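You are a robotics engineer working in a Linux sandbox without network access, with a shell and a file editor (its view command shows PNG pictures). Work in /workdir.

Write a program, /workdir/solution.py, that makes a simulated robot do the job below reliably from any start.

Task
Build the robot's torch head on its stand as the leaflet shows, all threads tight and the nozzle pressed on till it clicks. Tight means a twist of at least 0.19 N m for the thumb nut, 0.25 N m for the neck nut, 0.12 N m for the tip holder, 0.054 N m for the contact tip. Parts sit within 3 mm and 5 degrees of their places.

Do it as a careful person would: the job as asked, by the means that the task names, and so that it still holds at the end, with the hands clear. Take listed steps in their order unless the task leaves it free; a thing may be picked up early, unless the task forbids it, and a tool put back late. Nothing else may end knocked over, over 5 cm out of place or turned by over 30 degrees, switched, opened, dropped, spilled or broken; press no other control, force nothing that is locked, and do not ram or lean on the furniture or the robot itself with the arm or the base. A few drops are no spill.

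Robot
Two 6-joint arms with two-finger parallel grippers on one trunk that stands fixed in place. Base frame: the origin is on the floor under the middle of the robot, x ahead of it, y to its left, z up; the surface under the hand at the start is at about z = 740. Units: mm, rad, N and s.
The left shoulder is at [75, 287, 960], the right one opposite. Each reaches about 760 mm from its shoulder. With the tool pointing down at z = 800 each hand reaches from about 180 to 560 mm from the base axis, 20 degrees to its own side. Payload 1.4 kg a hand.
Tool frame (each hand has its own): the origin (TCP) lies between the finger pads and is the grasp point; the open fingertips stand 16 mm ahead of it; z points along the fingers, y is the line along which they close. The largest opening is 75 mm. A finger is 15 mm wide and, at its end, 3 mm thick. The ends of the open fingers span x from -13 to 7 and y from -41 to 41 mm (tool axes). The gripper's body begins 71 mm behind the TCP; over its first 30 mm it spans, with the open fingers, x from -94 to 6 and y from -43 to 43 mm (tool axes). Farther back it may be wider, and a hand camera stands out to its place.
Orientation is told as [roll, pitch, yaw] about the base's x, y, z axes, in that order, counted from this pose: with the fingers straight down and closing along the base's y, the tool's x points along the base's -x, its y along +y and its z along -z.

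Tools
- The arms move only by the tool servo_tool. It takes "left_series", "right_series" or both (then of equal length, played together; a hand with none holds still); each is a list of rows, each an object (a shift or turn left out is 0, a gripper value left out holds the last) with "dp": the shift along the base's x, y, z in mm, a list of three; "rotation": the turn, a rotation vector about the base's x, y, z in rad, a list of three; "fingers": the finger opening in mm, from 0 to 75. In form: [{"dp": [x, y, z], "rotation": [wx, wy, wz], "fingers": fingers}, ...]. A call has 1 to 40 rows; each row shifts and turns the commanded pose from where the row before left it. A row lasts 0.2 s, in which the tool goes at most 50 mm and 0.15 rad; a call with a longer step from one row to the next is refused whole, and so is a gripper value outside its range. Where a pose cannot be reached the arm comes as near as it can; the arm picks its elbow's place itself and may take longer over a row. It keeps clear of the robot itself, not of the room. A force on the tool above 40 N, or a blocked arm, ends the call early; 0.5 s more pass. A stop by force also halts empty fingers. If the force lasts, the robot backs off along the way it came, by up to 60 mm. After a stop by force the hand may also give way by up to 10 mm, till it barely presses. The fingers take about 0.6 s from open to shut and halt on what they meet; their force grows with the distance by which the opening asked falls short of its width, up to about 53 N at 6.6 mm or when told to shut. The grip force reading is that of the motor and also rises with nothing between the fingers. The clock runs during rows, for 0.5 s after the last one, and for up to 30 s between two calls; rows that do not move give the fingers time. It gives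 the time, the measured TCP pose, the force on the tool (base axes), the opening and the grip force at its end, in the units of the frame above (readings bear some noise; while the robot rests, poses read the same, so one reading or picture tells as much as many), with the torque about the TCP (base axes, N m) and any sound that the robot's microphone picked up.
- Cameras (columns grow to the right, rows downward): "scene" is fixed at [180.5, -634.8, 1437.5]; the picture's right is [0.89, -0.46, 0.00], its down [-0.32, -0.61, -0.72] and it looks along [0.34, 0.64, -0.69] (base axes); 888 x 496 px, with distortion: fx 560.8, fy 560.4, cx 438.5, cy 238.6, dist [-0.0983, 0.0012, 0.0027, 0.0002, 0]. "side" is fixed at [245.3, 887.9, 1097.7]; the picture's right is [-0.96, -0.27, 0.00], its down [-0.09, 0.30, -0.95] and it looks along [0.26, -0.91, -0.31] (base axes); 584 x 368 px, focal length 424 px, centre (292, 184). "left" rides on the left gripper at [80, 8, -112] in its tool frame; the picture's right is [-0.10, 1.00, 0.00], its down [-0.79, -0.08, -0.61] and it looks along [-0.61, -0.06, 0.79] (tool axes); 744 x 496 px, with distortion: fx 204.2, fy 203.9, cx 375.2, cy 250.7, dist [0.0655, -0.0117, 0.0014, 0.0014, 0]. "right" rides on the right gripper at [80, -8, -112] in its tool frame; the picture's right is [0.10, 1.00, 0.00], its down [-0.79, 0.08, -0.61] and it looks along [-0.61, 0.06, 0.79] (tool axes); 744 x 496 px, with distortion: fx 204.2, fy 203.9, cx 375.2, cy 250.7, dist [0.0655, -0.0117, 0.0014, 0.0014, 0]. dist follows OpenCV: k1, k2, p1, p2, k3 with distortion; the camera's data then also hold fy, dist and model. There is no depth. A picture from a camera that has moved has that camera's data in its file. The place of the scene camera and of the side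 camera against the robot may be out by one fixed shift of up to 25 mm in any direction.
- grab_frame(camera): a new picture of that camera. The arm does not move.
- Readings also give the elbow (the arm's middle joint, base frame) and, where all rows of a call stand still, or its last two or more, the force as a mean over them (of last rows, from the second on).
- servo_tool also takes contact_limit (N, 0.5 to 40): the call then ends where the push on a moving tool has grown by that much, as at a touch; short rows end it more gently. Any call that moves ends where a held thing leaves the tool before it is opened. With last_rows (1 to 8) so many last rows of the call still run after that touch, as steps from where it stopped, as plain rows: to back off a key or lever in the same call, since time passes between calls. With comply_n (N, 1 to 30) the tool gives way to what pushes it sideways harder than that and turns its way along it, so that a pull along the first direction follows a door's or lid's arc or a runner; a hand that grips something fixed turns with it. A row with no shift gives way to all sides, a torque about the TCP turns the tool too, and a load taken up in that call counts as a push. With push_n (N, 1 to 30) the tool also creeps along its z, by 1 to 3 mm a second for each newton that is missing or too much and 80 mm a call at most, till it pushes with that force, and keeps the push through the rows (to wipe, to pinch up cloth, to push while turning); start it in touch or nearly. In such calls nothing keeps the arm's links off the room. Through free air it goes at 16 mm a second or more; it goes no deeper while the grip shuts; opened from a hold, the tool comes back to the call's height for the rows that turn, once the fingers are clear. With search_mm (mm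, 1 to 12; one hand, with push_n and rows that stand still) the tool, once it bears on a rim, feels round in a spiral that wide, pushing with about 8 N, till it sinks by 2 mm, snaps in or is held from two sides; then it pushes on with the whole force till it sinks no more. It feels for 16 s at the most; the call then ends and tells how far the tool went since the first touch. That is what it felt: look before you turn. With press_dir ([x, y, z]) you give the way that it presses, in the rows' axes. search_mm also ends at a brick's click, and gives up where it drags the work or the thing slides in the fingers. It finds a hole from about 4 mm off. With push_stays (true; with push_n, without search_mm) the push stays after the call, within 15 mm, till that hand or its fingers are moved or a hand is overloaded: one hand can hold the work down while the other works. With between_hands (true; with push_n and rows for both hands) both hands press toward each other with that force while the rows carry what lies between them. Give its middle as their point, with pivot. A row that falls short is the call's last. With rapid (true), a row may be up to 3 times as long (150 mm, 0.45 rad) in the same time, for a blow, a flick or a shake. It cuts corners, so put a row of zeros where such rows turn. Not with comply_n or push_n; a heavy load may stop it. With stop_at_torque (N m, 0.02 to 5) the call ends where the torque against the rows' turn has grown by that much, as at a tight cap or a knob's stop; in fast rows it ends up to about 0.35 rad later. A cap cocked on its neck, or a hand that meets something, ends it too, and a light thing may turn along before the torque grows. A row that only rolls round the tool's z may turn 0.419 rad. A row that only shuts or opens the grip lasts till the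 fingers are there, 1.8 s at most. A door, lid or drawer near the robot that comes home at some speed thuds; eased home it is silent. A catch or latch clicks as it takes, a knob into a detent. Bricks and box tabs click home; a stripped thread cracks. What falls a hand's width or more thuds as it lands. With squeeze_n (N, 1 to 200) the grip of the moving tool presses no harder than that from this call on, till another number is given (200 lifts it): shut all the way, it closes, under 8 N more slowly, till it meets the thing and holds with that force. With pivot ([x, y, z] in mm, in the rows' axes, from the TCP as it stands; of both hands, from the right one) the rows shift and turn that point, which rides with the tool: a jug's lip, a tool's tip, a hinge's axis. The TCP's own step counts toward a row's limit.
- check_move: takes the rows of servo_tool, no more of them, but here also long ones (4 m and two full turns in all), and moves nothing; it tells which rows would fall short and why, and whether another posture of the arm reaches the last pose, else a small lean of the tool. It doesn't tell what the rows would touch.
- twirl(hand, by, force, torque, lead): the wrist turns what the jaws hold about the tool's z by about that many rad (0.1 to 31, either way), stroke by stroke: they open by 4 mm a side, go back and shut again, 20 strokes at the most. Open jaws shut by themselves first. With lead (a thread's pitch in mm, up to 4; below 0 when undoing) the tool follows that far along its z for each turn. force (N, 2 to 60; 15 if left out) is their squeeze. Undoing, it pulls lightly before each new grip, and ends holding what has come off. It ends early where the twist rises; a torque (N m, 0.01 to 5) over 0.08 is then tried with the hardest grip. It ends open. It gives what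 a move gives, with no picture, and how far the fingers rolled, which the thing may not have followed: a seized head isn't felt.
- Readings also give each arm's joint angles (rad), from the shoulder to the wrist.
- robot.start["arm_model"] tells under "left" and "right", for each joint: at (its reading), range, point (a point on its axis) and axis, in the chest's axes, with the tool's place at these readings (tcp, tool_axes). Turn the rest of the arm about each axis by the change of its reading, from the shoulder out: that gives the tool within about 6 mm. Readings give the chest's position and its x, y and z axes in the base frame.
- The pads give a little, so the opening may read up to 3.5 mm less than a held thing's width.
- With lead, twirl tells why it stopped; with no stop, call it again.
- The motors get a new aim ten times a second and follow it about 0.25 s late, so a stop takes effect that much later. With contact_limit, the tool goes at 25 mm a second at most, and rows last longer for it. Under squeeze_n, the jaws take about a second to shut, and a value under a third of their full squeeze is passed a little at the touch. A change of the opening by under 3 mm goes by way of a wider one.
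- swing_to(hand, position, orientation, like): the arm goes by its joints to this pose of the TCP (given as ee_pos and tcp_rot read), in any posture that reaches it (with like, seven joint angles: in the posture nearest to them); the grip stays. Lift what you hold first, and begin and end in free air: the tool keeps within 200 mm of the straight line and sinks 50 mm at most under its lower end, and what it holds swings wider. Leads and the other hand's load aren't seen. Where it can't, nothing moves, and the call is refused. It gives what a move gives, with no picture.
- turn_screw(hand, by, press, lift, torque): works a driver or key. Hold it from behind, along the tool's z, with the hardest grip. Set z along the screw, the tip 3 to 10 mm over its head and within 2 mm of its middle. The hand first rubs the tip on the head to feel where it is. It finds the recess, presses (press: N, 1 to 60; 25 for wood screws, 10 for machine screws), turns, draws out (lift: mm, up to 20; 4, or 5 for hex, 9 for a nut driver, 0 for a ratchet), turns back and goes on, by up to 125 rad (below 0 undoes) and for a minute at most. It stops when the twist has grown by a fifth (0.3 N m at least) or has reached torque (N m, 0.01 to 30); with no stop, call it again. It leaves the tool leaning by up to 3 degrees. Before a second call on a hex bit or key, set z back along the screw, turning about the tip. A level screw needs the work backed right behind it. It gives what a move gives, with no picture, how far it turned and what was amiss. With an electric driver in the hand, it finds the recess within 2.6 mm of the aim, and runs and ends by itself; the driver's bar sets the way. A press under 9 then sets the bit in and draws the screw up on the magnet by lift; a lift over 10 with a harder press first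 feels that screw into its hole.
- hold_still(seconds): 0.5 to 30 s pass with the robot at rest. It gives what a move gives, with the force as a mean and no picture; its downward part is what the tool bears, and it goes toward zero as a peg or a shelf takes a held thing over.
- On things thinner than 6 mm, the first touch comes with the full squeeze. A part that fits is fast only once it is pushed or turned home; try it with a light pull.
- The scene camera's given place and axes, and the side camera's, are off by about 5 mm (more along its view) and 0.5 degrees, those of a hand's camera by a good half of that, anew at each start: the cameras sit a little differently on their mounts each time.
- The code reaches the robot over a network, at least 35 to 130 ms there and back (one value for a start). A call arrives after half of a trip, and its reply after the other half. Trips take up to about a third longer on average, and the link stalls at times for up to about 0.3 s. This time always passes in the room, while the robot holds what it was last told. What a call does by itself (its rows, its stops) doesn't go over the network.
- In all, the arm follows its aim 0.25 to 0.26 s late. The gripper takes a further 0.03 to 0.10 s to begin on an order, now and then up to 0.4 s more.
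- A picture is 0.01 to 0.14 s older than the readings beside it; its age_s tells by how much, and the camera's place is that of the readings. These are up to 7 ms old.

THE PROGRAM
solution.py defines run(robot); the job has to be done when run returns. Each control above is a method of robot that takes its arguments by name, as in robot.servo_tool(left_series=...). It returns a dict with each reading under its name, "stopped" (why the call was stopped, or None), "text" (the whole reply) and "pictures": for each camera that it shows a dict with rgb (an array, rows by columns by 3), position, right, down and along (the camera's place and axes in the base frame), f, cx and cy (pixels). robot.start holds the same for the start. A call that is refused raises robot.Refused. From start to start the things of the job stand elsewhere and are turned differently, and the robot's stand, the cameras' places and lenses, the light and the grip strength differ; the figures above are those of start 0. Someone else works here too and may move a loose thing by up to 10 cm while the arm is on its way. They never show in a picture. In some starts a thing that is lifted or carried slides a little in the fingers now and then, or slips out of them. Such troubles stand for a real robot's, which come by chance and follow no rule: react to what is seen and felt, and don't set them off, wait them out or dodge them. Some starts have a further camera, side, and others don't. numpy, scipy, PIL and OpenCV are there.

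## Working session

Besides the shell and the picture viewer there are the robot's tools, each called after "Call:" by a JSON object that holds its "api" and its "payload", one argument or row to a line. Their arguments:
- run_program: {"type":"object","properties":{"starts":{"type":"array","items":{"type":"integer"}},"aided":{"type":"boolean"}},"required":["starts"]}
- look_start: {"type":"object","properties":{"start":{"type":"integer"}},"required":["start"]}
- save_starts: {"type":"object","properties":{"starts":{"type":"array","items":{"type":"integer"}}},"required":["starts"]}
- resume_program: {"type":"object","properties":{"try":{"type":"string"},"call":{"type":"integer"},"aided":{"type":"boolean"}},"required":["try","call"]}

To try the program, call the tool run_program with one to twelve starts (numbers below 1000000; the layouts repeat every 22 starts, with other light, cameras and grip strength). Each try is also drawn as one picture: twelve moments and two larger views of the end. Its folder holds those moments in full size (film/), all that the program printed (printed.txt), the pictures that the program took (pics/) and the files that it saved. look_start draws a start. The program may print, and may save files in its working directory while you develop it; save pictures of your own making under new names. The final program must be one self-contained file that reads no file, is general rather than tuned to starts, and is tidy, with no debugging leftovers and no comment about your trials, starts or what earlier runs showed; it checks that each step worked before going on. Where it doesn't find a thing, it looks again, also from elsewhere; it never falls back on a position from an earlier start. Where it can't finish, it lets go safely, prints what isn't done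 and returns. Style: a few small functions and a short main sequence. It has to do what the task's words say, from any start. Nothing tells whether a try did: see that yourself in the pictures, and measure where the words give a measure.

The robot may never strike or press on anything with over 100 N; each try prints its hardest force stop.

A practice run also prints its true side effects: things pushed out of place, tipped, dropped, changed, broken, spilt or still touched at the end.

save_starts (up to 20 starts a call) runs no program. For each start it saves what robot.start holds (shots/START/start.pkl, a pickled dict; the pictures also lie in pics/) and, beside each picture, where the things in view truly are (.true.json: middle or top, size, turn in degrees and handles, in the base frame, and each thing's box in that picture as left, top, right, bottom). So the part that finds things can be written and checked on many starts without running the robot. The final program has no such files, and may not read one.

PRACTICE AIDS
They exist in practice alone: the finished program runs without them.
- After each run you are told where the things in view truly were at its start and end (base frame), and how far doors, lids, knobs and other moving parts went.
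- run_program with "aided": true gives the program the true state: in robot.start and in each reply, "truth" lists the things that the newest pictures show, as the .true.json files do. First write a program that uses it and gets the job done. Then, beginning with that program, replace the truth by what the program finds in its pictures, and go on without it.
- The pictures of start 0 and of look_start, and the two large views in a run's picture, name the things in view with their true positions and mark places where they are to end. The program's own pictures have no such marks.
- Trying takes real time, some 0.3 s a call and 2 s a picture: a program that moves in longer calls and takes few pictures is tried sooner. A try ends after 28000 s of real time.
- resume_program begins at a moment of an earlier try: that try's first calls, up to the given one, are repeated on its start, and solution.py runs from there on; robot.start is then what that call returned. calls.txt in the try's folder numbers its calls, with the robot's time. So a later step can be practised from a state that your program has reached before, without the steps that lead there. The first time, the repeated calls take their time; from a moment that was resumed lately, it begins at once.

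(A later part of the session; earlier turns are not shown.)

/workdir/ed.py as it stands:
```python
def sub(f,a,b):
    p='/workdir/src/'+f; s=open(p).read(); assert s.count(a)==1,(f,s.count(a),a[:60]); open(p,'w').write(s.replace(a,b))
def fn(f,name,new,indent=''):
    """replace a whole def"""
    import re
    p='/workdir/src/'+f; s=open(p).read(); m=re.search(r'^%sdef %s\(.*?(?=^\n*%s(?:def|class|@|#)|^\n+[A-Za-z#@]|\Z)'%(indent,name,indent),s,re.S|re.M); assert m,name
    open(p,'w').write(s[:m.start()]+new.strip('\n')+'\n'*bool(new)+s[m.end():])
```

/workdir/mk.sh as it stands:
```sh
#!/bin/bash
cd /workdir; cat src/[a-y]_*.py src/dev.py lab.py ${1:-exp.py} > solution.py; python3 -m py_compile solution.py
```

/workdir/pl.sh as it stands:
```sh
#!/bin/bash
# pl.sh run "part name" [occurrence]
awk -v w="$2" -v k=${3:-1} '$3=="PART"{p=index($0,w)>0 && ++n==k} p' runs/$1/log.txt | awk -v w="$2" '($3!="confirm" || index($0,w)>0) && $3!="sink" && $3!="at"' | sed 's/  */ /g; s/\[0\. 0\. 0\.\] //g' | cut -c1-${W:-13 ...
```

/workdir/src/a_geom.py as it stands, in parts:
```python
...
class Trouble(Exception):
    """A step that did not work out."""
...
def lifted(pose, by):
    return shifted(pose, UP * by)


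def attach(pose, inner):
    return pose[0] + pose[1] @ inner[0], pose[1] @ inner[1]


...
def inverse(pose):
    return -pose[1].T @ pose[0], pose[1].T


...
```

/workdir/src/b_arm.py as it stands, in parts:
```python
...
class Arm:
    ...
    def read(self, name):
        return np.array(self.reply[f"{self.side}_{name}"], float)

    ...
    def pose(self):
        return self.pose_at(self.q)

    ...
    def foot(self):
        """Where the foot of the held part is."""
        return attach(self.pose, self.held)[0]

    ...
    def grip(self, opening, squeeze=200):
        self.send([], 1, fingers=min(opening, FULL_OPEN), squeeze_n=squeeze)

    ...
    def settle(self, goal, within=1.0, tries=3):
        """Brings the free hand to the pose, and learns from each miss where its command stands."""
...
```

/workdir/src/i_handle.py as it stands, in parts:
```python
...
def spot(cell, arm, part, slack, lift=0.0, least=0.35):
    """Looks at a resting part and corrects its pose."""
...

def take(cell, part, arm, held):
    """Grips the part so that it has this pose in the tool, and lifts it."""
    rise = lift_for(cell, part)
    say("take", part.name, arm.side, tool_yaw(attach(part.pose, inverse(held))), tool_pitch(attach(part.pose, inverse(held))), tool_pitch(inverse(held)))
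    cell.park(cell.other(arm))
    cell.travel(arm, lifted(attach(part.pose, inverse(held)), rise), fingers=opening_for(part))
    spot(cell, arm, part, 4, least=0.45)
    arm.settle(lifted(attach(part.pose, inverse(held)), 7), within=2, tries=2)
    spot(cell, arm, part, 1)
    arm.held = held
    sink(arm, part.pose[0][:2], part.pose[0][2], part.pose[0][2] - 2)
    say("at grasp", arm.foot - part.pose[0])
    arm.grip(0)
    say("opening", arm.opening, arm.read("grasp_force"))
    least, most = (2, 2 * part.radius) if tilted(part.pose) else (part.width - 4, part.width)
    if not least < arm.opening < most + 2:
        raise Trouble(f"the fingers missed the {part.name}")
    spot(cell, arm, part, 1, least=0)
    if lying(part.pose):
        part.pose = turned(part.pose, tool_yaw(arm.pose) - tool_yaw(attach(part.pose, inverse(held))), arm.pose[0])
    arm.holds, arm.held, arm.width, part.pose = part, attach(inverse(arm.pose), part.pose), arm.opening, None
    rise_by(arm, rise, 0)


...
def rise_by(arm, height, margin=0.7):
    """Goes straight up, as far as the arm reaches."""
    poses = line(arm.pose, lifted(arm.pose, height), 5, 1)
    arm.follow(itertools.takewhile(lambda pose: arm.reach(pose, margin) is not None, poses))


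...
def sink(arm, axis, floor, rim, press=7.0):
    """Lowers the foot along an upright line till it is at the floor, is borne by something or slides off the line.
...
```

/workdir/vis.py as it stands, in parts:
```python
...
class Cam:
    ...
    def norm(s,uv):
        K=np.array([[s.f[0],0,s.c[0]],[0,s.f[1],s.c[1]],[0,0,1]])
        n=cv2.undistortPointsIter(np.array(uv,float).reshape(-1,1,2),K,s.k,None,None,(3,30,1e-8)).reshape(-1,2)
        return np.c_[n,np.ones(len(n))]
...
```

```bash
cd /workdir && cp -r src src_old8 && python3 - <<'E'
exec(open('ed.py').read())
sub('i_handle.py','''    arm.settle(lifted(attach(part.pose, inverse(held)), 7), within=2, tries=2)
    spot(cell, arm, part, 1)
    arm.held = held
    sink(arm, part.pose[0][:2], part.pose[0][2], part.pose[0][2] - 2)
    say("at grasp", arm.foot - part.pose[0])
    arm.grip(0)
''','''    arm.held = held
    straddle(cell, arm, part)
    arm.grip(0)
''')
sub('i_handle.py','''def take(cell, part, arm, held):''','''def straddle(cell, arm, part):
    """Lowers the open fingers round the part. Where they come to rest off their mark, they rise and come again."""
    for within in (2.2, 2.6, 3, 3.5, 4):
        arm.settle(lifted(attach(part.pose, inverse(arm.held)), 7), within=2, tries=2)
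        spot(cell, arm, part, 1)
        sink(arm, part.pose[0][:2], part.pose[0][2], part.pose[0][2] - 2)
        say("at grasp", arm.foot - part.pose[0])
        if norm(arm.foot - part.pose[0]) < within:
            return
        rise_by(arm, part.pose[0][2] + 15 - arm.foot[2])
    raise Trouble(f"the fingers do not get round the {part.name}")


def take(cell, part, arm, held):''')
E
python3 - <<'E'
import glob,re,numpy as np
# how far off were earlier grasps (incl. lying parts)?
for run in ('051','054','055','056','057'):
    v=[]
    for f in sorted(glob.glob(f'/workdir/runs/{run}_start*/log.txt')):
        t=''
        for l in open(f):
            if ' take ' in l: t=' '.join(l.split()[3:])
            if 'at grasp' in l:
                g=[float(x) for x in re.findall(r'-?\d+\.?\d*(?:e[-+]\d+)?',l.split('grasp')[1])]; v.append(np.linalg.norm(g))
                if v[-1]>4: print(f[14:27],t,g)
    v=np.array(v); print(run,len(v),[(v>x).sum() for x in(2.2,3,4)])
E
```

```text
051 146 [np.int64(12), np.int64(4), np.int64(0)]
054_start11/l gas diffuser right -1.61 -0.7 0.87 [-1.59, 0.66, 5.68]
054_start7/lo torch neck right 1.56 -0.7 0.95 [1.05, -1.05, 6.23]
054_start9/lo thumb nut left 0.36 0.85 0.85 [-4.37, -1.67, -3.06]
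054 154 [np.int64(13), np.int64(6), np.int64(3)]
055_start110/ rubber boot left 0.03 0.65 0.65 [-4.05, 0.42, -0.0]
055_start114/ tip holder left -0.76 0.65 0.65 [-2.55, 1.32, -3.61]
055_start119/ thumb nut left 0.36 0.92 0.92 [-2.52, -1.25, -4.18]
055 156 [np.int64(13), np.int64(6), np.int64(3)]
056 104 [np.int64(7), np.int64(2), np.int64(0)]
057 24 [np.int64(0), np.int64(0), np.int64(0)]
```

```bash
cd /workdir && for r in 11 7; do grep -A3 -E "at grasp \[ *(-1.59|1.05) " runs/054_start$r/log.txt | cut -c1-120; done; sed -i 's/for within in (2.2, 2.6, 3, 3.5, 4):/for within in (2.2, 2.6, 3, 4, 7):/' src/i_handle.py && ./mk.sh
```

```text
  937  2862 at grasp [-1.59  0.66  5.68]
  938  2863 opening 18.3 55.6
  939  2864 #295 spot 0.66 [0.92 0.31 0.  ] [-0.   0.  -0.3] [(0.91,)]
  941  2868 #296 inhand 0.69 [-0.41  1.68 -0.67] [ 5.7 -0.4 -0.8] [(0.9,)]
  761  2173 at grasp [ 1.05 -1.05  6.23]
  762  2174 opening 17.2 51.1
  763  2176 #231 spot 0.57 [ 1.94 -0.18  0.  ] [ 0.  -0.  -0.3] [(0.87,)]
  765  2182 roll [0.51 0.45 0.45 0.45 0.41 0.44 0.47 0.45 0.5  0.54 0.58 0.62 0.65 0.68 0.7  0.71 0.7  0.69 0.68 0.67 0.
```

Call:
{"api": "run_program", "payload": {
  "starts": [212,213,214,215,216,217,218,219,220,221,225,229]
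}}

```text
start 212: the program ran to its end; ended at 3170 s after 1372 calls; force stops 0; side effects: none; picture: runs/062_start212/film.png
truly, at the start (base frame, mm): insulating plate middle [658.0, 340.0, 745.0], turned 104.0 degrees; torch body middle [484.0, 278.0, 766.0], turned -164.0 degrees; rubber boot middle [498.0, 472.0, 755.0], turned 24.0 degrees; torch neck middle [570.0, -105.0, 808.0], turned -90.0 degrees; wire liner middle [570.0, -165.0, 768.0], turned -90.0 degrees; insulator sleeve middle [622.0, 48.0, 747.0], turned 92.0 degrees; gas diffuser middle [444.0, -107.0, 746.0], turned -172.0 degrees; thumb nut middle [524.0, 186.0, 749.0], turned 108.0 degrees; thumb nut middle [622.0, 235.0, 749.0], turned -96.0 degrees; neck nut middle [368.0, 99.0, 749.0], turned 143.0 degrees; tip holder middle [388.0, -235.0, 758.0], turned -180.0 degrees; contact tip middle [570.0, -220.0, 791.0], turned -90.0 degrees; gas nozzle middle [482.0, -373.0, 777.0], turned -110.0 degrees
truly, at the end (base frame, mm): insulating plate middle [490.0, 49.0, 773.0], turned 91.0 degrees; torch body middle [490.0, 49.0, 804.0], turned 90.0 degrees; rubber boot middle [490.0, 49.0, 801.0], turned -30.0 degrees; torch neck middle [490.0, 49.0, 856.0], turned -90.0 degrees; insulator sleeve middle [490.0, 49.0, 883.0], turned 106.0 degrees; gas diffuser middle [490.0, 49.0, 919.0], turned -157.0 degrees; thumb nut middle [490.0, 0.0, 795.0], turned 28.0 degrees; thumb nut middle [490.0, 100.0, 795.0], turned -144.0 degrees; neck nut middle [490.0, 49.0, 829.0], turned 123.0 degrees; tip holder middle [490.0, 49.0, 908.0], turned -168.0 degrees; contact tip middle [490.0, 49.0, 934.0], turned -65.0 degrees; gas nozzle middle [490.0, 49.0, 916.0], turned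 -65.0 degrees
NOT DONE []  1370  2008 state 13 calls 1370 cpu 102 MB 258

start 213: the program ran to its end; ended at 3156 s after 1448 calls; force stops 0; side effects: none; picture: runs/062_start213/film.png
truly, at the start (base frame, mm): insulating plate middle [488.0, 122.0, 745.0], turned 170.0 degrees; torch body middle [370.0, 371.0, 766.0], turned 20.0 degrees; rubber boot middle [493.0, 290.0, 755.0], turned -162.0 degrees; torch neck middle [570.0, -205.0, 808.0], turned -90.0 degrees; wire liner middle [570.0, -265.0, 768.0], turned -90.0 degrees; insulator sleeve middle [578.0, -76.0, 747.0], turned -116.0 degrees; gas diffuser middle [417.0, -65.0, 746.0], turned -104.0 degrees; thumb nut middle [631.0, 88.0, 749.0], turned 113.0 degrees; thumb nut middle [598.0, 188.0, 749.0], turned -12.0 degrees; neck nut middle [351.0, 109.0, 749.0], turned 74.0 degrees; tip holder middle [438.0, -451.0, 758.0], turned 48.0 degrees; contact tip middle [570.0, -320.0, 791.0], turned -90.0 degrees; gas nozzle middle [634.0, -157.0, 777.0], turned 1.0 degrees
truly, at the end (base frame, mm): insulating plate middle [490.0, -51.0, 773.0], turned 90.0 degrees; torch body middle [490.0, -49.0, 804.0], turned -90.0 degrees; rubber boot middle [491.0, -49.0, 801.0], turned 158.0 degrees; torch neck middle [491.0, -49.0, 856.0], turned -88.0 degrees; insulator sleeve middle [491.0, -49.0, 883.0], turned -153.0 degrees; gas diffuser middle [490.0, -49.0, 919.0], turned -72.0 degrees; thumb nut middle [490.0, 0.0, 795.0], turned -108.0 degrees; thumb nut middle [490.0, -100.0, 795.0], turned -96.0 degrees; neck nut middle [490.0, -49.0, 829.0], turned 33.0 degrees; contact tip middle [491.0, -49.0, 934.0], turned -62.0 degrees; gas nozzle middle [491.0, -50.0, 916.0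], turned 14.0 degrees
Fitting the thumb nut: the thumb nut has left the fingers
NOT DONE []  1446  2123 state 13 calls 1446 cpu 135 MB 268

start 214: the program ran to its end; ended at 3153 s after 1425 calls; force stops 0; side effects: none; picture: runs/062_start214/film.png
truly, at the start (base frame, mm): insulating plate middle [429.0, 226.0, 745.0], turned -87.0 degrees; torch body middle [618.0, 66.0, 766.0], turned 141.0 degrees; rubber boot middle [510.0, 433.0, 755.0], turned -27.0 degrees; torch neck middle [570.0, -205.0, 808.0], turned -90.0 degrees; wire liner middle [570.0, -265.0, 768.0], turned -90.0 degrees; insulator sleeve middle [395.0, -155.0, 747.0], turned 56.0 degrees; gas diffuser middle [571.0, -63.0, 746.0], turned 98.0 degrees; thumb nut middle [753.0, 214.0, 749.0], turned -18.0 degrees; thumb nut middle [624.0, 351.0, 749.0], turned 79.0 degrees; neck nut middle [393.0, 42.0, 749.0], turned -117.0 degrees; tip holder middle [408.0, -234.0, 758.0], turned 163.0 degrees; contact tip middle [570.0, -320.0, 791.0], turned -90.0 degrees; gas nozzle middle [317.0, -77.0, 777.0], turned 124.0 degrees
truly, at the end (base frame, mm): insulating plate middle [490.0, -50.0, 773.0], turned -90.0 degrees; torch body middle [490.0, -51.0, 804.0], turned 90.0 degrees; rubber boot middle [490.0, -51.0, 801.0], turned -93.0 degrees; torch neck middle [490.0, -51.0, 856.0], turned -89.0 degrees; insulator sleeve middle [491.0, -50.0, 883.0], turned 60.0 degrees; gas diffuser middle [491.0, -50.0, 919.0], turned 53.0 degrees; thumb nut middle [490.0, -100.0, 795.0], turned -128.0 degrees; thumb nut middle [490.0, 0.0, 795.0], turned 10.0 degrees; neck nut middle [490.0, -51.0, 829.0], turned -131.0 degrees; tip holder middle [490.0, -51.0, 908.0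], turned 164.0 degrees; contact tip middle [490.0, -51.0, 934.0], turned -54.0 degrees; gas nozzle middle [490.0, -51.0, 917.0], turned 110.0 degrees
NOT DONE []  1423  2039 state 13 calls 1423 cpu 123 MB 256

start 215: the program ran to its end; ended at 3223 s after 1415 calls; force stops 0; side effects: none; picture: runs/062_start215/film.png
truly, at the start (base frame, mm): insulating plate middle [629.0, 333.0, 745.0], turned 96.0 degrees; torch body middle [462.0, 560.0, 766.0], turned -104.0 degrees; rubber boot middle [682.0, 502.0, 755.0], turned 158.0 degrees; torch neck middle [570.0, -5.0, 808.0], turned -90.0 degrees; wire liner middle [570.0, -65.0, 768.0], turned -90.0 degrees; insulator sleeve middle [435.0, -98.0, 747.0], turned 168.0 degrees; gas diffuser middle [409.0, 155.0, 746.0], turned -54.0 degrees; thumb nut middle [324.0, 395.0, 749.0], turned 166.0 degrees; thumb nut middle [354.0, 202.0, 749.0], turned 5.0 degrees; neck nut middle [387.0, 99.0, 749.0], turned -127.0 degrees; tip holder middle [626.0, 97.0, 758.0], turned 77.0 degrees; contact tip middle [570.0, -120.0, 791.0], turned -90.0 degrees; gas nozzle middle [423.0, -214.0, 777.0], turned -121.0 degrees
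truly, at the end (base frame, mm): insulating plate middle [490.0, 151.0, 773.0], turned -90.0 degrees; torch body middle [491.0, 150.0, 804.0], turned -90.0 degrees; rubber boot middle [491.0, 149.0, 801.0], turned 94.0 degrees; torch neck middle [490.0, 150.0, 856.0], turned -90.0 degrees; insulator sleeve middle [491.0, 150.0, 883.0], turned -167.0 degrees; gas diffuser middle [491.0, 150.0, 919.0], turned -63.0 degrees; thumb nut middle [490.0, 100.0, 795.0], turned 49.0 degrees; thumb nut middle [490.0, 200.0, 795.0], turned -47.0 degrees; neck nut middle [491.0, 150.0, 829.0], turned -106.0 degrees; tip holder middle [490.0, 150.0, 908.0], turned 94.0 degrees; contact tip middle [490.0, 150.0, 934.0], turned -72.0 degrees; gas nozzle middle [490.0, 150.0, 916.0], turned -82.0 degrees
Fitting the insulating plate: the insulating plate is not where it was
Fitting the insulating plate: the right arm did not get through: out of reach
NOT DONE []  1413  2012 state 13 calls 1413 cpu 131 MB 263

start 216: the program ran to its end; ended at 2810 s after 1239 calls; force stops 0; side effects: none; picture: runs/062_start216/film.png
truly, at the start (base frame, mm): insulating plate middle [369.0, 170.0, 745.0], turned -132.0 degrees; torch body middle [490.0, 444.0, 766.0], turned 102.0 degrees; rubber boot middle [576.0, 177.0, 755.0], turned -37.0 degrees; torch neck middle [570.0, -55.0, 808.0], turned -90.0 degrees; wire liner middle [570.0, -115.0, 768.0], turned -90.0 degrees; insulator sleeve middle [430.0, -72.0, 747.0], turned -25.0 degrees; gas diffuser middle [394.0, -235.0, 746.0], turned 144.0 degrees; thumb nut middle [522.0, 303.0, 749.0], turned -44.0 degrees; thumb nut middle [399.0, 350.0, 749.0], turned 3.0 degrees; neck nut middle [622.0, -293.0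, 749.0], turned -37.0 degrees; tip holder middle [444.0, -120.0, 758.0], turned 121.0 degrees; contact tip middle [570.0, -170.0, 791.0], turned -90.0 degrees; gas nozzle middle [376.0, 24.0, 777.0], turned -14.0 degrees
truly, at the end (base frame, mm): insulating plate middle [490.0, 101.0, 773.0], turned -91.0 degrees; torch body middle [491.0, 100.0, 804.0], turned 90.0 degrees; rubber boot middle [491.0, 100.0, 801.0], turned -82.0 degrees; torch neck middle [491.0, 100.0, 856.0], turned -90.0 degrees; insulator sleeve middle [491.0, 100.0, 883.0], turned -19.0 degrees; gas diffuser middle [490.0, 100.0, 919.0], turned -177.0 degrees; thumb nut middle [490.0, 50.0, 795.0], turned -140.0 degrees; thumb nut middle [490.0, 150.0, 795.0], turned -83.0 degrees; neck nut middle [491.0, 100.0, 829.0], turned -16.0 degrees; tip holder middle [491.0, 100.0, 908.0], turned 106.0 degrees; contact tip middle [491.0, 100.0, 934.0], turned -54.0 degrees; gas nozzle middle [490.0, 100.0, 916.0], turned 9.0 degrees
NOT DONE []  1237  1802 state 13 calls 1237 cpu 92 MB 243

start 217: the program ran to its end; ended at 2946 s after 1284 calls; force stops 0; side effects: none; picture: runs/062_start217/film.png
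truly, at the start (base frame, mm): insulating plate middle [662.0, 500.0, 745.0], turned 0.0 degrees; torch body middle [262.0, 385.0, 766.0], turned -91.0 degrees; rubber boot middle [533.0, 256.0, 755.0], turned 141.0 degrees; torch neck middle [570.0, -105.0, 808.0], turned -90.0 degrees; wire liner middle [570.0, -165.0, 768.0], turned -90.0 degrees; insulator sleeve middle [577.0, -302.0, 747.0], turned 25.0 degrees; gas diffuser middle [398.0, 9.0, 746.0], turned -58.0 degrees; thumb nut middle [250.0, 285.0, 749.0], turned 17.0 degrees; thumb nut middle [607.0, 140.0, 749.0], turned 45.0 degrees; neck nut middle [364.0, 139.0, 749.0], turned 111.0 degrees; tip holder middle [516.0, 188.0, 758.0], turned 98.0 degrees; contact tip middle [570.0, -220.0, 791.0], turned -90.0 degrees; gas nozzle middle [468.0, -197.0, 777.0], turned -80.0 degrees
truly, at the end (base frame, mm): insulating plate middle [490.0, 49.0, 773.0], turned -90.0 degrees; torch body middle [490.0, 49.0, 804.0], turned -90.0 degrees; rubber boot middle [491.0, 49.0, 801.0], turned 131.0 degrees; torch neck middle [491.0, 49.0, 856.0], turned -88.0 degrees; insulator sleeve middle [491.0, 50.0, 883.0], turned 47.0 degrees; gas diffuser middle [490.0, 49.0, 919.0], turned -52.0 degrees; thumb nut middle [490.0, 0.0, 795.0], turned -39.0 degrees; thumb nut middle [490.0, 100.0, 795.0], turned -9.0 degrees; neck nut middle [490.0, 49.0, 829.0], turned 93.0 degrees; tip holder middle [491.0, 49.0, 908.0], turned 66.0 degrees; contact tip middle [491.0, 49.0, 934.0], turned -53.0 degrees; gas nozzle middle [491.0, 49.0, 916.0], turned -59.0 degrees
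NOT DONE []  1282  1859 state 13 calls 1282 cpu 93 MB 243

start 218: the program ran to its end; ended at 2799 s after 1256 calls; force stops 0; side effects: none; picture: runs/062_start218/film.png
truly, at the start (base frame, mm): insulating plate middle [618.0, 204.0, 745.0], turned -91.0 degrees; torch body middle [445.0, 325.0, 766.0], turned -137.0 degrees; rubber boot middle [532.0, 514.0, 755.0], turned 26.0 degrees; torch neck middle [570.0, -5.0, 808.0], turned -90.0 degrees; wire liner middle [570.0, -65.0, 768.0], turned -90.0 degrees; insulator sleeve middle [558.0, 91.0, 747.0], turned 24.0 degrees; gas diffuser middle [419.0, -16.0, 746.0], turned -157.0 degrees; thumb nut middle [713.0, 337.0, 749.0], turned -136.0 degrees; thumb nut middle [467.0, 593.0, 749.0], turned -29.0 degrees; neck nut middle [451.0, -141.0, 749.0], turned -133.0 degrees; tip holder middle [396.0, 144.0, 758.0], turned -7.0 degrees; contact tip middle [570.0, -120.0, 791.0], turned -90.0 degrees; gas nozzle middle [383.0, -75.0, 777.0], turned -39.0 degrees
truly, at the end (base frame, mm): insulating plate middle [490.0, 150.0, 773.0], turned -90.0 degrees; torch body middle [491.0, 150.0, 804.0], turned -90.0 degrees; rubber boot middle [491.0, 151.0, 801.0], turned -37.0 degrees; torch neck middle [491.0, 150.0, 856.0], turned -89.0 degrees; insulator sleeve middle [491.0, 150.0, 883.0], turned -17.0 degrees; gas diffuser middle [491.0, 150.0, 919.0], turned -99.0 degrees; thumb nut middle [490.0, 200.0, 795.0], turned 155.0 degrees; thumb nut middle [490.0, 100.0, 795.0], turned -165.0 degrees; neck nut middle [491.0, 150.0, 829.0], turned -113.0 degrees; tip holder middle [491.0, 150.0, 908.0], turned -21.0 degrees; contact tip middle [491.0, 150.0, 934.0], turned -72.0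 degrees; gas nozzle middle [491.0, 151.0, 916.0], turned -16.0 degrees
NOT DONE []  1254  1855 state 13 calls 1254 cpu 104 MB 258

start 219: the program ran to its end; ended at 3193 s after 1371 calls; force stops 0; side effects: none; picture: runs/062_start219/film.png
truly, at the start (base frame, mm): insulating plate middle [361.0, 227.0, 745.0], turned 140.0 degrees; torch body middle [599.0, 216.0, 766.0], turned -65.0 degrees; rubber boot middle [434.0, 426.0, 755.0], turned -176.0 degrees; torch neck middle [570.0, -105.0, 808.0], turned -90.0 degrees; wire liner middle [570.0, -165.0, 768.0], turned -90.0 degrees; insulator sleeve middle [470.0, -230.0, 747.0], turned -106.0 degrees; gas diffuser middle [629.0, 65.0, 746.0], turned -88.0 degrees; thumb nut middle [685.0, 345.0, 749.0], turned -41.0 degrees; thumb nut middle [477.0, 206.0, 749.0], turned 155.0 degrees; neck nut middle [331.0, -204.0, 749.0], turned 16.0 degrees; tip holder middle [526.0, -327.0, 758.0], turned -86.0 degrees; contact tip middle [570.0, -220.0, 791.0], turned -90.0 degrees; gas nozzle middle [456.0, -158.0, 777.0], turned -22.0 degrees
truly, at the end (base frame, mm): insulating plate middle [490.0, 50.0, 773.0], turned 90.0 degrees; torch body middle [490.0, 50.0, 804.0], turned -91.0 degrees; rubber boot middle [491.0, 49.0, 801.0], turned 122.0 degrees; torch neck middle [490.0, 50.0, 856.0], turned -89.0 degrees; insulator sleeve middle [491.0, 50.0, 883.0], turned -84.0 degrees; gas diffuser middle [490.0, 49.0, 919.0], turned -79.0 degrees; thumb nut middle [490.0, 100.0, 795.0], turned -125.0 degrees; thumb nut middle [490.0, 0.0, 795.0], turned 73.0 degrees; neck nut middle [490.0, 50.0, 829.0], turned 19.0 degrees; tip holder middle [490.0, 50.0, 908.0], turned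 -59.0 degrees; contact tip middle [490.0, 50.0, 934.0], turned -53.0 degrees; gas nozzle middle [490.0, 50.0, 916.0], turned 1.0 degrees
Fitting the torch body: the torch body is not where it was
NOT DONE []  1369  2111 state 13 calls 1369 cpu 109 MB 261

start 220: the program ran to its end; ended at 3340 s after 1534 calls; force stops 0; side effects: none; picture: runs/062_start220/film.png
truly, at the start (base frame, mm): insulating plate middle [340.0, 234.0, 745.0], turned 81.0 degrees; torch body middle [334.0, -47.0, 766.0], turned -141.0 degrees; rubber boot middle [616.0, 336.0, 755.0], turned 130.0 degrees; torch neck middle [570.0, -155.0, 808.0], turned -90.0 degrees; insulator sleeve middle [303.0, -259.0, 747.0], turned -19.0 degrees; gas diffuser middle [607.0, -104.0, 746.0], turned -173.0 degrees; thumb nut middle [594.0, 96.0, 749.0], turned 169.0 degrees; thumb nut middle [287.0, 435.0, 749.0], turned -5.0 degrees; neck nut middle [420.0, -338.0, 749.0], turned -171.0 degrees; tip holder middle [486.0, -124.0, 758.0], turned 170.0 degrees; contact tip middle [570.0, -270.0, 791.0], turned -90.0 degrees; gas nozzle middle [392.0, -184.0, 777.0], turned -43.0 degrees
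truly, at the end (base frame, mm): insulating plate middle [490.0, 1.0, 773.0], turned 90.0 degrees; torch body middle [490.0, 1.0, 804.0], turned -91.0 degrees; rubber boot middle [491.0, 0.0, 801.0], turned 83.0 degrees; torch neck middle [490.0, 0.0, 856.0], turned -88.0 degrees; insulator sleeve middle [491.0, 0.0, 883.0], turned 19.0 degrees; gas diffuser middle [491.0, 1.0, 919.0], turned -130.0 degrees; thumb nut middle [490.0, 50.0, 795.0], turned 118.0 degrees; thumb nut middle [490.0, -50.0, 795.0], turned -159.0 degrees; neck nut middle [490.0, 1.0, 829.0], turned -149.0 degrees; tip holder middle [490.0, 0.0, 908.0], turned 141.0 degrees; contact tip middle [490.0, 0.0, 934.0], turned -56.0 degrees; gas nozzle middle [490.0, 0.0, 916.0], turned -10.0 degrees
Fitting the gas nozzle: the gas nozzle is not on the torch
Fitting the gas nozzle: the gas nozzle is not on the torch
NOT DONE []  1532  2332 state 13 calls 1532 cpu 155 MB 265

start 221: the program ran to its end; ended at 2774 s after 1317 calls; force stops 0; side effects: none; picture: runs/062_start221/film.png
truly, at the start (base frame, mm): insulating plate middle [475.0, 368.0, 745.0], turned 146.0 degrees; torch body middle [327.0, 175.0, 766.0], turned -180.0 degrees; rubber boot middle [632.0, 403.0, 755.0], turned -48.0 degrees; torch neck middle [570.0, -5.0, 808.0], turned -90.0 degrees; wire liner middle [570.0, -65.0, 768.0], turned -90.0 degrees; insulator sleeve middle [627.0, -253.0, 747.0], turned -39.0 degrees; gas diffuser middle [458.0, -205.0, 746.0], turned -44.0 degrees; thumb nut middle [442.0, 609.0, 749.0], turned 104.0 degrees; thumb nut middle [437.0, 548.0, 749.0], turned 64.0 degrees; neck nut middle [572.0, 130.0, 749.0], turned 114.0 degrees; tip holder middle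 [611.0, -176.0, 758.0], turned -105.0 degrees; contact tip middle [570.0, -120.0, 791.0], turned -90.0 degrees; gas nozzle middle [430.0, 142.0, 777.0], turned 79.0 degrees
truly, at the end (base frame, mm): insulating plate middle [490.0, 149.0, 773.0], turned 90.0 degrees; torch body middle [491.0, 150.0, 804.0], turned -90.0 degrees; rubber boot middle [492.0, 150.0, 801.0], turned -75.0 degrees; torch neck middle [491.0, 150.0, 856.0], turned -90.0 degrees; insulator sleeve middle [492.0, 150.0, 883.0], turned 3.0 degrees; gas diffuser middle [491.0, 150.0, 919.0], turned -20.0 degrees; thumb nut middle [490.0, 100.0, 795.0], turned -13.0 degrees; thumb nut middle [490.0, 200.0, 795.0], turned -41.0 degrees; neck nut middle [491.0, 150.0, 829.0], turned 97.0 degrees; contact tip middle [491.0, 150.0, 934.0], turned -54.0 degrees; gas nozzle middle [491.0, 150.0, 917.0], turned 50.0 degrees
NOT DONE []  1315  1876 state 13 calls 1315 cpu 96 MB 245

start 225: the program ran to its end; ended at 2980 s after 1324 calls; force stops 0; side effects: none; picture: runs/062_start225/film.png
truly, at the start (base frame, mm): insulating plate middle [489.0, 389.0, 745.0], turned 51.0 degrees; torch body middle [697.0, 389.0, 766.0], turned 179.0 degrees; rubber boot middle [343.0, 491.0, 755.0], turned 106.0 degrees; torch neck middle [570.0, -55.0, 808.0], turned -90.0 degrees; wire liner middle [570.0, -115.0, 768.0], turned -90.0 degrees; insulator sleeve middle [650.0, -14.0, 747.0], turned 91.0 degrees; gas diffuser middle [519.0, 294.0, 746.0], turned 38.0 degrees; thumb nut middle [497.0, 552.0, 749.0], turned -171.0 degrees; thumb nut middle [613.0, 171.0, 749.0], turned -100.0 degrees; neck nut middle [425.0, 106.0, 749.0], turned -159.0 degrees; tip holder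 middle [562.0, 16.0, 758.0], turned 26.0 degrees; contact tip middle [570.0, -170.0, 791.0], turned -90.0 degrees; gas nozzle middle [378.0, 14.0, 777.0], turned -58.0 degrees
truly, at the end (base frame, mm): insulating plate middle [490.0, 99.0, 773.0], turned -90.0 degrees; torch body middle [490.0, 99.0, 804.0], turned 90.0 degrees; rubber boot middle [491.0, 100.0, 801.0], turned 42.0 degrees; torch neck middle [490.0, 99.0, 856.0], turned -89.0 degrees; insulator sleeve middle [491.0, 100.0, 883.0], turned 129.0 degrees; gas diffuser middle [490.0, 100.0, 919.0], turned 26.0 degrees; thumb nut middle [490.0, 50.0, 795.0], turned 68.0 degrees; thumb nut middle [490.0, 150.0, 795.0], turned -135.0 degrees; neck nut middle [490.0, 99.0, 829.0], turned 148.0 degrees; tip holder middle [490.0, 99.0, 908.0], turned -6.0 degrees; contact tip middle [490.0, 99.0, 934.0], turned -53.0 degrees; gas nozzle middle [490.0, 99.0, 916.0], turned -37.0 degrees
NOT DONE []  1322  1913 state 13 calls 1322 cpu 94 MB 245

start 229: the program ran to its end; ended at 2864 s after 1335 calls; force stops 0; side effects: none; picture: runs/062_start229/film.png
truly, at the start (base frame, mm): insulating plate middle [396.0, 327.0, 745.0], turned -78.0 degrees; torch body middle [425.0, 550.0, 766.0], turned -118.0 degrees; rubber boot middle [618.0, 135.0, 755.0], turned 172.0 degrees; torch neck middle [570.0, -5.0, 808.0], turned -90.0 degrees; wire liner middle [570.0, -65.0, 768.0], turned -90.0 degrees; insulator sleeve middle [404.0, 1.0, 747.0], turned -108.0 degrees; gas diffuser middle [488.0, -261.0, 746.0], turned 110.0 degrees; thumb nut middle [550.0, 330.0, 749.0], turned 47.0 degrees; thumb nut middle [752.0, 565.0, 749.0], turned -175.0 degrees; neck nut middle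 [483.0, 294.0, 749.0], turned -139.0 degrees; tip holder middle [521.0, -12.0, 758.0], turned 161.0 degrees; contact tip middle [570.0, -120.0, 791.0], turned -90.0 degrees; gas nozzle middle [378.0, -182.0, 777.0], turned 0.0 degrees
truly, at the end (base frame, mm): insulating plate middle [490.0, 149.0, 773.0], turned -90.0 degrees; torch body middle [490.0, 150.0, 804.0], turned -90.0 degrees; rubber boot middle [491.0, 150.0, 801.0], turned 178.0 degrees; torch neck middle [490.0, 150.0, 856.0], turned -89.0 degrees; insulator sleeve middle [491.0, 150.0, 883.0], turned -86.0 degrees; gas diffuser middle [490.0, 150.0, 919.0], turned 152.0 degrees; thumb nut middle [490.0, 100.0, 795.0], turned -39.0 degrees; thumb nut middle [490.0, 200.0, 795.0], turned 98.0 degrees; neck nut middle [490.0, 150.0, 829.0], turned -170.0 degrees; tip holder middle [490.0, 150.0, 908.0], turned 132.0 degrees; contact tip middle [490.0, 150.0, 934.0], turned -69.0 degrees; gas nozzle middle [490.0, 150.0, 917.0], turned 40.0 degrees
NOT DONE []  1333  1854 state 13 calls 1333 cpu 113 MB 269
```

```bash
cd /workdir; python3 - <<'E'
import glob,re,numpy as np
n=0
for f in sorted(glob.glob('/workdir/runs/062_start*/log.txt')):
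    t='';v=[]
    for l in open(f):
        if ' take ' in l: t=' '.join(l.split()[3:]); v=[]
        if 'at grasp' in l: v.append([round(float(x),1) for x in re.findall(r'-?\d+\.?\d*(?:e[-+]\d+)?',l.split('grasp')[1])])
        if ' opening ' in l:
            n+=1
            if len(v)>1: print(f[23:26],t,v)
print(n)
E
N=70 W=125 ./pl.sh 062_start220 "gas nozzle" | grep -v gauged; grep -B6 -A3 '!!.*reach' runs/062_start215/log.txt | cut -c1-260
```

```text
212 insulator sleeve left -0.89 0.75 0.75 [[-1.3, 0.1, -1.8], [-0.5, 0.3, -0.9]]
213 thumb nut left -0.21 0.55 0.55 [[-1.6, -0.3, -2.5], [-1.8, 0.3, -1.3]]
213 insulator sleeve right 1.16 0.55 0.55 [[-0.7, -0.2, -2.3], [-0.4, 0.1, 0.7]]
214 torch neck right 0.4 0.55 0.55 [[-2.7, -0.3, 0.2], [-2.6, -0.8, -0.3], [0.2, -0.3, -0.2]]
216 gas diffuser right 0.18 0.75 0.75 [[-2.8, -0.7, 0.3], [0.4, -0.2, 0.3]]
218 insulating plate left -1.38 0.55 0.55 [[-3.0, -0.2, -1.1], [-0.1, 0.1, -0.5]]
218 rubber boot left 0.41 0.55 0.55 [[-2.5, -1.5, 0.1], [-0.8, -0.3, -0.1]]
218 wire liner left -0.63 0.75 0.75 [[-2.7, 2.5, -0.6], [0.0, -1.4, -0.2]]
218 gas diffuser left -1.23 0.65 0.65 [[-2.4, 1.6, 0.3], [0.0, -0.4, 0.5]]
219 wire liner right 0.27 0.65 0.65 [[-3.0, -0.1, 0.1], [0.3, -0.4, -0.3]]
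219 tip holder right -0.05 0.65 0.65 [[-2.9, 1.8, -0.3], [1.3, -0.2, 0.4]]
221 neck nut left -0.58 0.35 0.35 [[-1.6, 1.4, -1.6], [-0.4, 0.5, 0.6]]
225 thumb nut left 0.47 0.45 0.45 [[-2.5, -1.9, -0.7], [0.1, 0.2, 0.2]]
225 tip holder left -0.04 0.55 0.55 [[-1.2, 0.9, -2.2], [0.2, 0.3, -0.2]]
229 thumb nut left 0.36 0.85 0.85 [[-1.8, -1.0, -1.4], [0.8, 0.3, -0.2]]
159
 1183 1861 PART gas nozzle
 1183 1862 plan 1.73
 1183 1862 take gas nozzle right 0.31 0.65 0.65
 1187 1866 #249 spot 0.72 [ 0.07 -0.01 0. ] [(0.85,)]
 1190 1868 #250 spot 0.69 [0.56 0.28 0. ] [(0.7,)]
 1193 1869 opening 28.3 53.3
 1194 1870 #251 spot 0.7 [ 0.51 -0.43 0. ] [(0.74,)]
 1200 1882 watcher [502.54 129.39 928.33] worker 0.68
 1202 1884 #252 gauge 0.62 [ 0.87 0.01 -0.34] [ 0.1 0.4 -0.1] [(0.77, [-0.2, -0.4, -0.5], 0.7), (0.89, [0.1, 0.0, 0.2], 0.64)
 1209 1889 #254 gauge 0.62 [-0.57 0.05 0.5 ] [-0. -0.2 0. ] [(0.77, [0.0, -0.2, -0.2], 0.7), (0.0,)]
 1212 1892 #256 gauge 0.62 [ 0.22 0.02 -0.2 ] [-0. -0. 0.] [(0.76, [0.1, -0.3, -0.1], 0.7), (0.0,)]
 1234 1912 #258 gauge 0.62 [-0.19 -0.03 0.02] [-0. -0.1 0. ] [(0.76, [0.1, -0.1, 0.0], 0.15), (0.0,)]
 1234 1912 blocked e [0.1 0.2 1.8] [ 0.4 -1.1 1.4] cmd [-0.1 0.2 0. ] F [-5.4 -3.7 -1.9] 28.1
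 1241 1933 #260 spot 0.72 [ 0.56 0.6 -2.33] [(0.8,)]
 1250 1941 #261 lean 0.66 [-0.14 0.08 8.34] [-1.7 -0.3 0. ] [(0.77,), (0.87,)]
 1251 1942 press [-5.4 -3.5 -2.7]
 1253 1944 #263 lean 0.66 [ 1.49 1.16 11.67] [-1.3 0.2 0. ] [(0.76,), (0.86,)]
 1254 1946 press [-3.8 -2.1 -1.2]
 1256 1947 #265 lean 0.65 [ 2.03 1.75 12.54] [-0.6 0.4 0. ] [(0.76,), (0.86,)]
 1257 1949 press [-5.8 -2.5 -2.4]
 1259 1951 #267 lean 0.65 [ 1.96 1.91 12.59] [-0.3 -0.1 0. ] [(0.77,), (0.86,)]
 1260 1952 press [-1.3 0.3 0.7]
 1262 1954 #269 lean 0.65 [ 1.59 1.61 11.62] [-0.2 -0. 0. ] [(0.77,), (0.86,)]
 1263 1956 press [-0.8 -1. 1.7]
 1265 1957 #271 lean 0.66 [1.41 1.7 9.76] [-0.1 -0.1 0. ] [(0.77,), (0.86,)]
 1266 1959 press [2.3 1.4 8.5]
 1268 1961 #273 lean 0.66 [1.38 1.81 9.82] [-0.1 -0.1 0. ] [(0.76,), (0.86,)]
 1269 1963 press [ 0.7 1.2 10.6]
 1271 1965 #275 lean 0.66 [1.44 1.95 9.65] [0.6 0.2 0. ] [(0.76,), (0.85,)]
 1272 1967 press [ 0.4 0.9 11.4]
 1274 1969 #277 lean 0.65 [1.41 2.37 9.54] [1.4 0.8 0. ] [(0.73,), (0.86,)]
 1275 1970 press [-0.9 1.1 13.7]
 1277 1972 #279 lean 0.65 [1.45 2.64 9.55] [1.5 0.9 0. ] [(0.71,), (0.86,)]
 1278 1974 press [-1.2 -1. 15.5]
 1280 1976 #281 lean 0.65 [1.26 3.29 9.42] [1.5 1.1 0. ] [(0.64,), (0.86,)]
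 1281 1978 press [-3.4 -2.1 16.6]
 1283 1980 #283 lean 0.65 [1.34 3.43 9.24] [1.4 0.9 0. ] [(0.59,), (0.86,)]
 1284 1982 press [-8.3 -6.1 16.1]
 1286 1983 #285 lean 0.63 [1.46 3.2 8.47] [1.3 1.4 0. ] [(0.54,), (0.86,)]
 1287 1985 press [-7.4 -3.5 21. ]
 1289 1987 #287 lean 0.6 [1.63 2.93 7.95] [1.3 1.7 0. ] [(0.49,), (0.86,)]
 1290 1989 press [-8.4 -4.9 23.4]
 1292 1991 #289 lean 0.55 [1.78 2.21 7.15] [1. 1.1 0. ] [(0.4,), (0.86,)]
 1293 1993 press [-9.8 -6. 23.7]
 1295 1995 #291 lean 0.58 [2. 0.3 2.66] [3.3 1.5 0. ] [(0.19,), (0.86,)]
 1296 1997 press [-10.4 -6.5 24.1]
 1298 1999 #293 lean 0.58 [1.55 0.22 0.32] [3.7 2.1 0. ] [(0.11,), (0.86,)]
 1299 2001 press [-10.9 -7.1 23.7]
 1303 2005 #295 lean 0.68 [1.92 1.77 9.52] [1.4 1.1 0. ] [(0.76,), (0.86,)]
 1309 2009 #297 lean 0.65 [1.84 1.37 9.58] [1.5 1.3 0. ] [(0.75,), (0.86,)]
 1310 2011 press [3.6 1.9 5.1]
 1312 2013 #299 lean 0.65 [1.81 1.39 9.65] [0.7 0.8 0. ] [(0.75,), (0.86,)]
 1313 2015 press [3.3 3.6 5. ]
 1315 2017 #301 lean 0.65 [1.8 1.52 9.79] [0.3 0.5 0. ] [(0.74,), (0.86,)]
 1316 2018 press [4.1 3.1 5.3]
 1318 2020 #303 lean 0.65 [1.92 1.37 9.76] [-0.1 0.3 0. ] [(0.75,), (0.86,)]
 1319 2022 press [2.9 2.3 7.3]
 1321 2023 #305 lean 0.65 [1.92 1.41 9.84] [-0.2 0.2 0. ] [(0.75,), (0.86,)]
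 1322 2025 press [1.4 0.8 9.9]
 1324 2027 #307 lean 0.66 [1.82 1.79 9.83] [0. 0.3 0. ] [(0.73,), (0.85,)]
 1325 2029 press [ 0.7 0.5 10.4]
 1327 2031 #309 lean 0.66 [1.86 1.86 9.7 ] [0.6 0.5 0. ] [(0.72,), (0.86,)]
 1328 2032 press [-1.1 -0.5 12.9]
 1330 2035 #311 lean 0.66 [1.82 2.54 9.51] [1. 1. 0.] [(0.68,), (0.86,)]
 1331 2037 press [-2.3 -1.2 13.6]
 1333 2039 #313 lean 0.66 [1.89 2.75 9.44] [1. 1. 0.] [(0.64,), (0.86,)]
 1334 2041 press [-3.5 -1.6 16. ]
  162   311 sink 5.4 e [ 1.9 -1.8  5.5] [-0.2 -1.2  0. ] cmd [-1.7  0.4 -1.2] F [-7.4  1.   1.8] 69.2
  163   312 sink 5.7 e [ 1.9 -2.2  3.8] [-0.3 -0.9  0. ] cmd [-3.   0.8 -1.5] F [0.9 0.4 0.7] 69.2
  164   312 sink 5.1 e [-0.5 -1.3  2.2] [ 0.4 -0.6  0. ] cmd [-2.6  0.1 -0.8] F [ 7.8 -2.9  1.9] 69.1
  164   312 at grasp [-0.5  -1.34  0.24]
  165   313 opening 46.2 55.2
  166   314 #61 spot 0.54 [-0.59  1.83  0.  ] [ 0.   0.  -0.5] [(0.23,)]
  173   327 !!  ['right hand out of reach, approached as far as the arm can: row 30 (row 30: the arm would meet the other arm; s']
  173   327 TROUBLE the right arm did not get through: out of reach
  175   328 !!  ['left hand out of reach, approached as far as the arm can: row 1 (row 1: the arm would meet the other arm; shor']
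  185   341 sink 0.4 e [-0.5  0.5  3.9] [-0.   0.2 -0. ] cmd [ 3.6 -2.4 -0.3] F [-0.6  1.7  1.4] 46.2
  186   341 sink 0.5 e [ 0.3 -0.   2. ] [-0.   0.2 -0. ] cmd [ 3.2 -2.3 -0.4] F [-1.8  1.6  1.8] 46.2
  187   341 sink 0.5 e [-0.   0.1 -0. ] [-0.   0.2  0. ] cmd [ 3.3 -2.4 -0.4] F [-1.2  2.   2.1] 46.2
```

```bash
cd /workdir && N=400 W=100 ./pl.sh 062_start220 "gas nozzle" | grep -v -E "gauged|confirm" | tail -n +68 | awk '$3=="press"{f=$0; sub(/.*press/,"",f); next} {print $0, f; f=""}' | cut -c6- | sed 's/\[(/(/; s/,), (0.8.,)\]/)/' | head -70; for s in 212 213 214 215 216 217 218 219 221 225 229; do echo -n "$s: "; N=400 ./pl.sh 062_start$s "gas nozzle" | grep -E " lean " | python3 -c "
import sys,re
print(' '.join('%.1f'%float(re.findall(r'-?\d+\.?\d*(?:e[-+]\d+)?',l.split('[')[1])[2]) for l in sys.stdin))"; done
```

```text
 2043 #315 lean 0.65 [1.94 3.04 9.1 ] [1.1 1.2 0. ] (0.58) 
 2047 #317 lean 0.65 [1.85 2.9 9.08] [1.3 1.6 0. ] (0.56)  [-3.6 -0.9 17.2]
 2050 #319 lean 0.43 [-0.2 1.38 8.22] [0.4 0.5 0. ] (0.5)  [-6.2 -2.6 18.2]
 2050 TROUBLE the gas nozzle is not on the torch 
 2108 #321 survey 0 (0.95,), (0.92,)] 
 2132 #339 spot 0.71 [ 0.11 0.02 -0.1 ] (0.8,)] 
 2142 #340 lean 0.66 [1.44 1.51 9.52] [2.5 2.4 0. ] (0.75) 
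 2147 #342 lean 0.65 [1.39 1.41 9.79] [0.7 1.3 0. ] (0.74)  [4.7 3.6 4.4]
 2151 #344 lean 0.65 [1.36 1.41 9.87] [0.3 0.9 0. ] (0.73)  [3.8 2.8 4.8]
 2155 #346 lean 0.65 [ 1.39 1.45 10. ] [-0. 0. 0.] (0.74)  [3.1 1.8 4.1]
 2160 #348 lean 0.65 [ 1.42 1.46 10.09] [-0.3 -0.2 0. ] (0.74)  [2.7 2.7 6.5]
 2164 #350 lean 0.65 [1.44 1.82 9.98] [-0.4 -0.1 0. ] (0.72)  [-2.5 -1.4 4.2]
 2169 #352 lean 0.64 [1.36 2.22 9.89] [0.4 0.2 0. ] (0.71)  [-1.5 0. 7. ]
 2173 #354 lean 0.65 [1.39 2.97 9.28] [2. 1.5 0. ] (0.66)  [-0.8 -0.7 10.4]
 2177 #356 lean 0.66 [1.43 3.16 9.15] [2.2 1.6 0. ] (0.64)  [-2.3 -0.6 13. ]
 2181 #358 lean 0.65 [1.39 3.32 9.19] [2.4 2.1 0. ] (0.56)  [-2.2 -1. 14.9]
 2186 #360 lean 0.5 [1.93 3.27 8.96] [-1.9 -0.9 0. ] (0.54)  [-3.8 -2.7 16. ]
 2190 #362 lean 0.6 [1.39 2.99 8.66] [2.7 1.8 0. ] (0.47)  [-10.1 -5.9 15.9]
 2195 #364 lean 0.54 [1.48 2.37 7.74] [2.5 1.8 0. ] (0.41)  [-6.6 -3.7 19.2]
 2199 #366 lean 0.46 [ 0.55 1.38 -1.26] [4.1 1.6 0. ] (0.32)  [-8.9 -6.2 19.9]
 2199 TROUBLE the gas nozzle is not on the torch 
 2257 #368 survey 0 (0.94,), (0.91,)] 
 2278 #386 spot 0.71 [ 0.07 0.01 -0.6 ] (0.8,)] 
 2286 #387 lean 0.66 [-0.23 0.61 4.01] [5.2 2.6 0. ] (0.75) 
 2291 #389 lean 0.66 [-0.2 0.86 3.51] [2.6 1.2 0. ] (0.74)  [3. 2. 4.1]
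 2295 #391 lean 0.66 [-0.26 0.77 3.33] [1.1 0.4 0. ] (0.74)  [3.7 2. 2.6]
 2299 #393 lean 0.67 [-0.23 0.79 3.13] [ 0.3 -0. 0. ] (0.74)  [3.5 2.7 4.1]
 2304 #395 lean 0.67 [-0.4 1.16 3.03] [0.1 0. 0. ] (0.73)  [0. 0.4 4.9]
 2308 #397 lean 0.66 [-0.43 1.31 3.05] [-0.1 0.1 0. ] (0.7)  [0.2 1.3 8.2]
 2313 #399 lean 0.67 [-0.52 1.61 2.97] [-0.3 0.2 0. ] (0.68)  [-0.3 0.2 9.3]
 2317 #401 lean 0.66 [-0.68 1.88 2.76] [-0.5 0.2 0. ] (0.64)  [-1.8 -1. 11.4]
 2321 #403 lean 0.66 [-0.68 1.69 0.21] [-0.5 0.6 0. ] (0.65)  [-3.8 -2. 11. ]
 2323 !! ['heard: snap'] 
 2327 #405 lean 0.7 [-0.17 0.86 -1.29] [-0.2 -0.2 0. ] (0.73)  [-4.4 -2.7 9.3]
 2332 #407 spot 0.7 [ 0.34 0.46 -1.37] (0.8,)] 
 2332 rests gas nozzle [ 0.34 0.46 -1.37 0. 0. 0. ] 
 2332 state 13 calls 1532 cpu 155 MB 265 
212: 5.4 5.0 4.9 4.9 4.8 4.7 4.5 4.2 3.5 -0.5
213: 4.2 4.2 4.2 4.2 4.0 3.4 2.9 1.3 -1.1
214: 5.1 5.1 5.3 5.3 5.0 5.0 4.2 3.9 2.7 -0.3
215: 5.2 5.1 5.1 5.1 5.1 5.0 4.3 3.6 3.5 -0.2
216: 5.5 5.6 5.6 5.6 5.6 5.2 4.2 4.1 1.3 -0.5
217: 5.5 5.5 5.5 5.4 5.4 4.8 4.2 3.6 3.6 -0.5
218: 3.9 3.9 3.9 4.0 4.0 3.9 3.0 2.8 -0.8
219: 4.9 5.0 5.1 5.1 5.0 4.2 3.7 3.3 3.2 2.8 -1.1
221: 5.4 5.3 5.2 5.2 5.1 4.9 4.2 3.8 0.5
225: 5.1 5.2 5.2 5.3 5.3 5.3 5.0 3.3 -0.6
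229: 5.6 5.7 5.9 6.0 6.0 5.4 5.0 4.3 2.5 0.3
```

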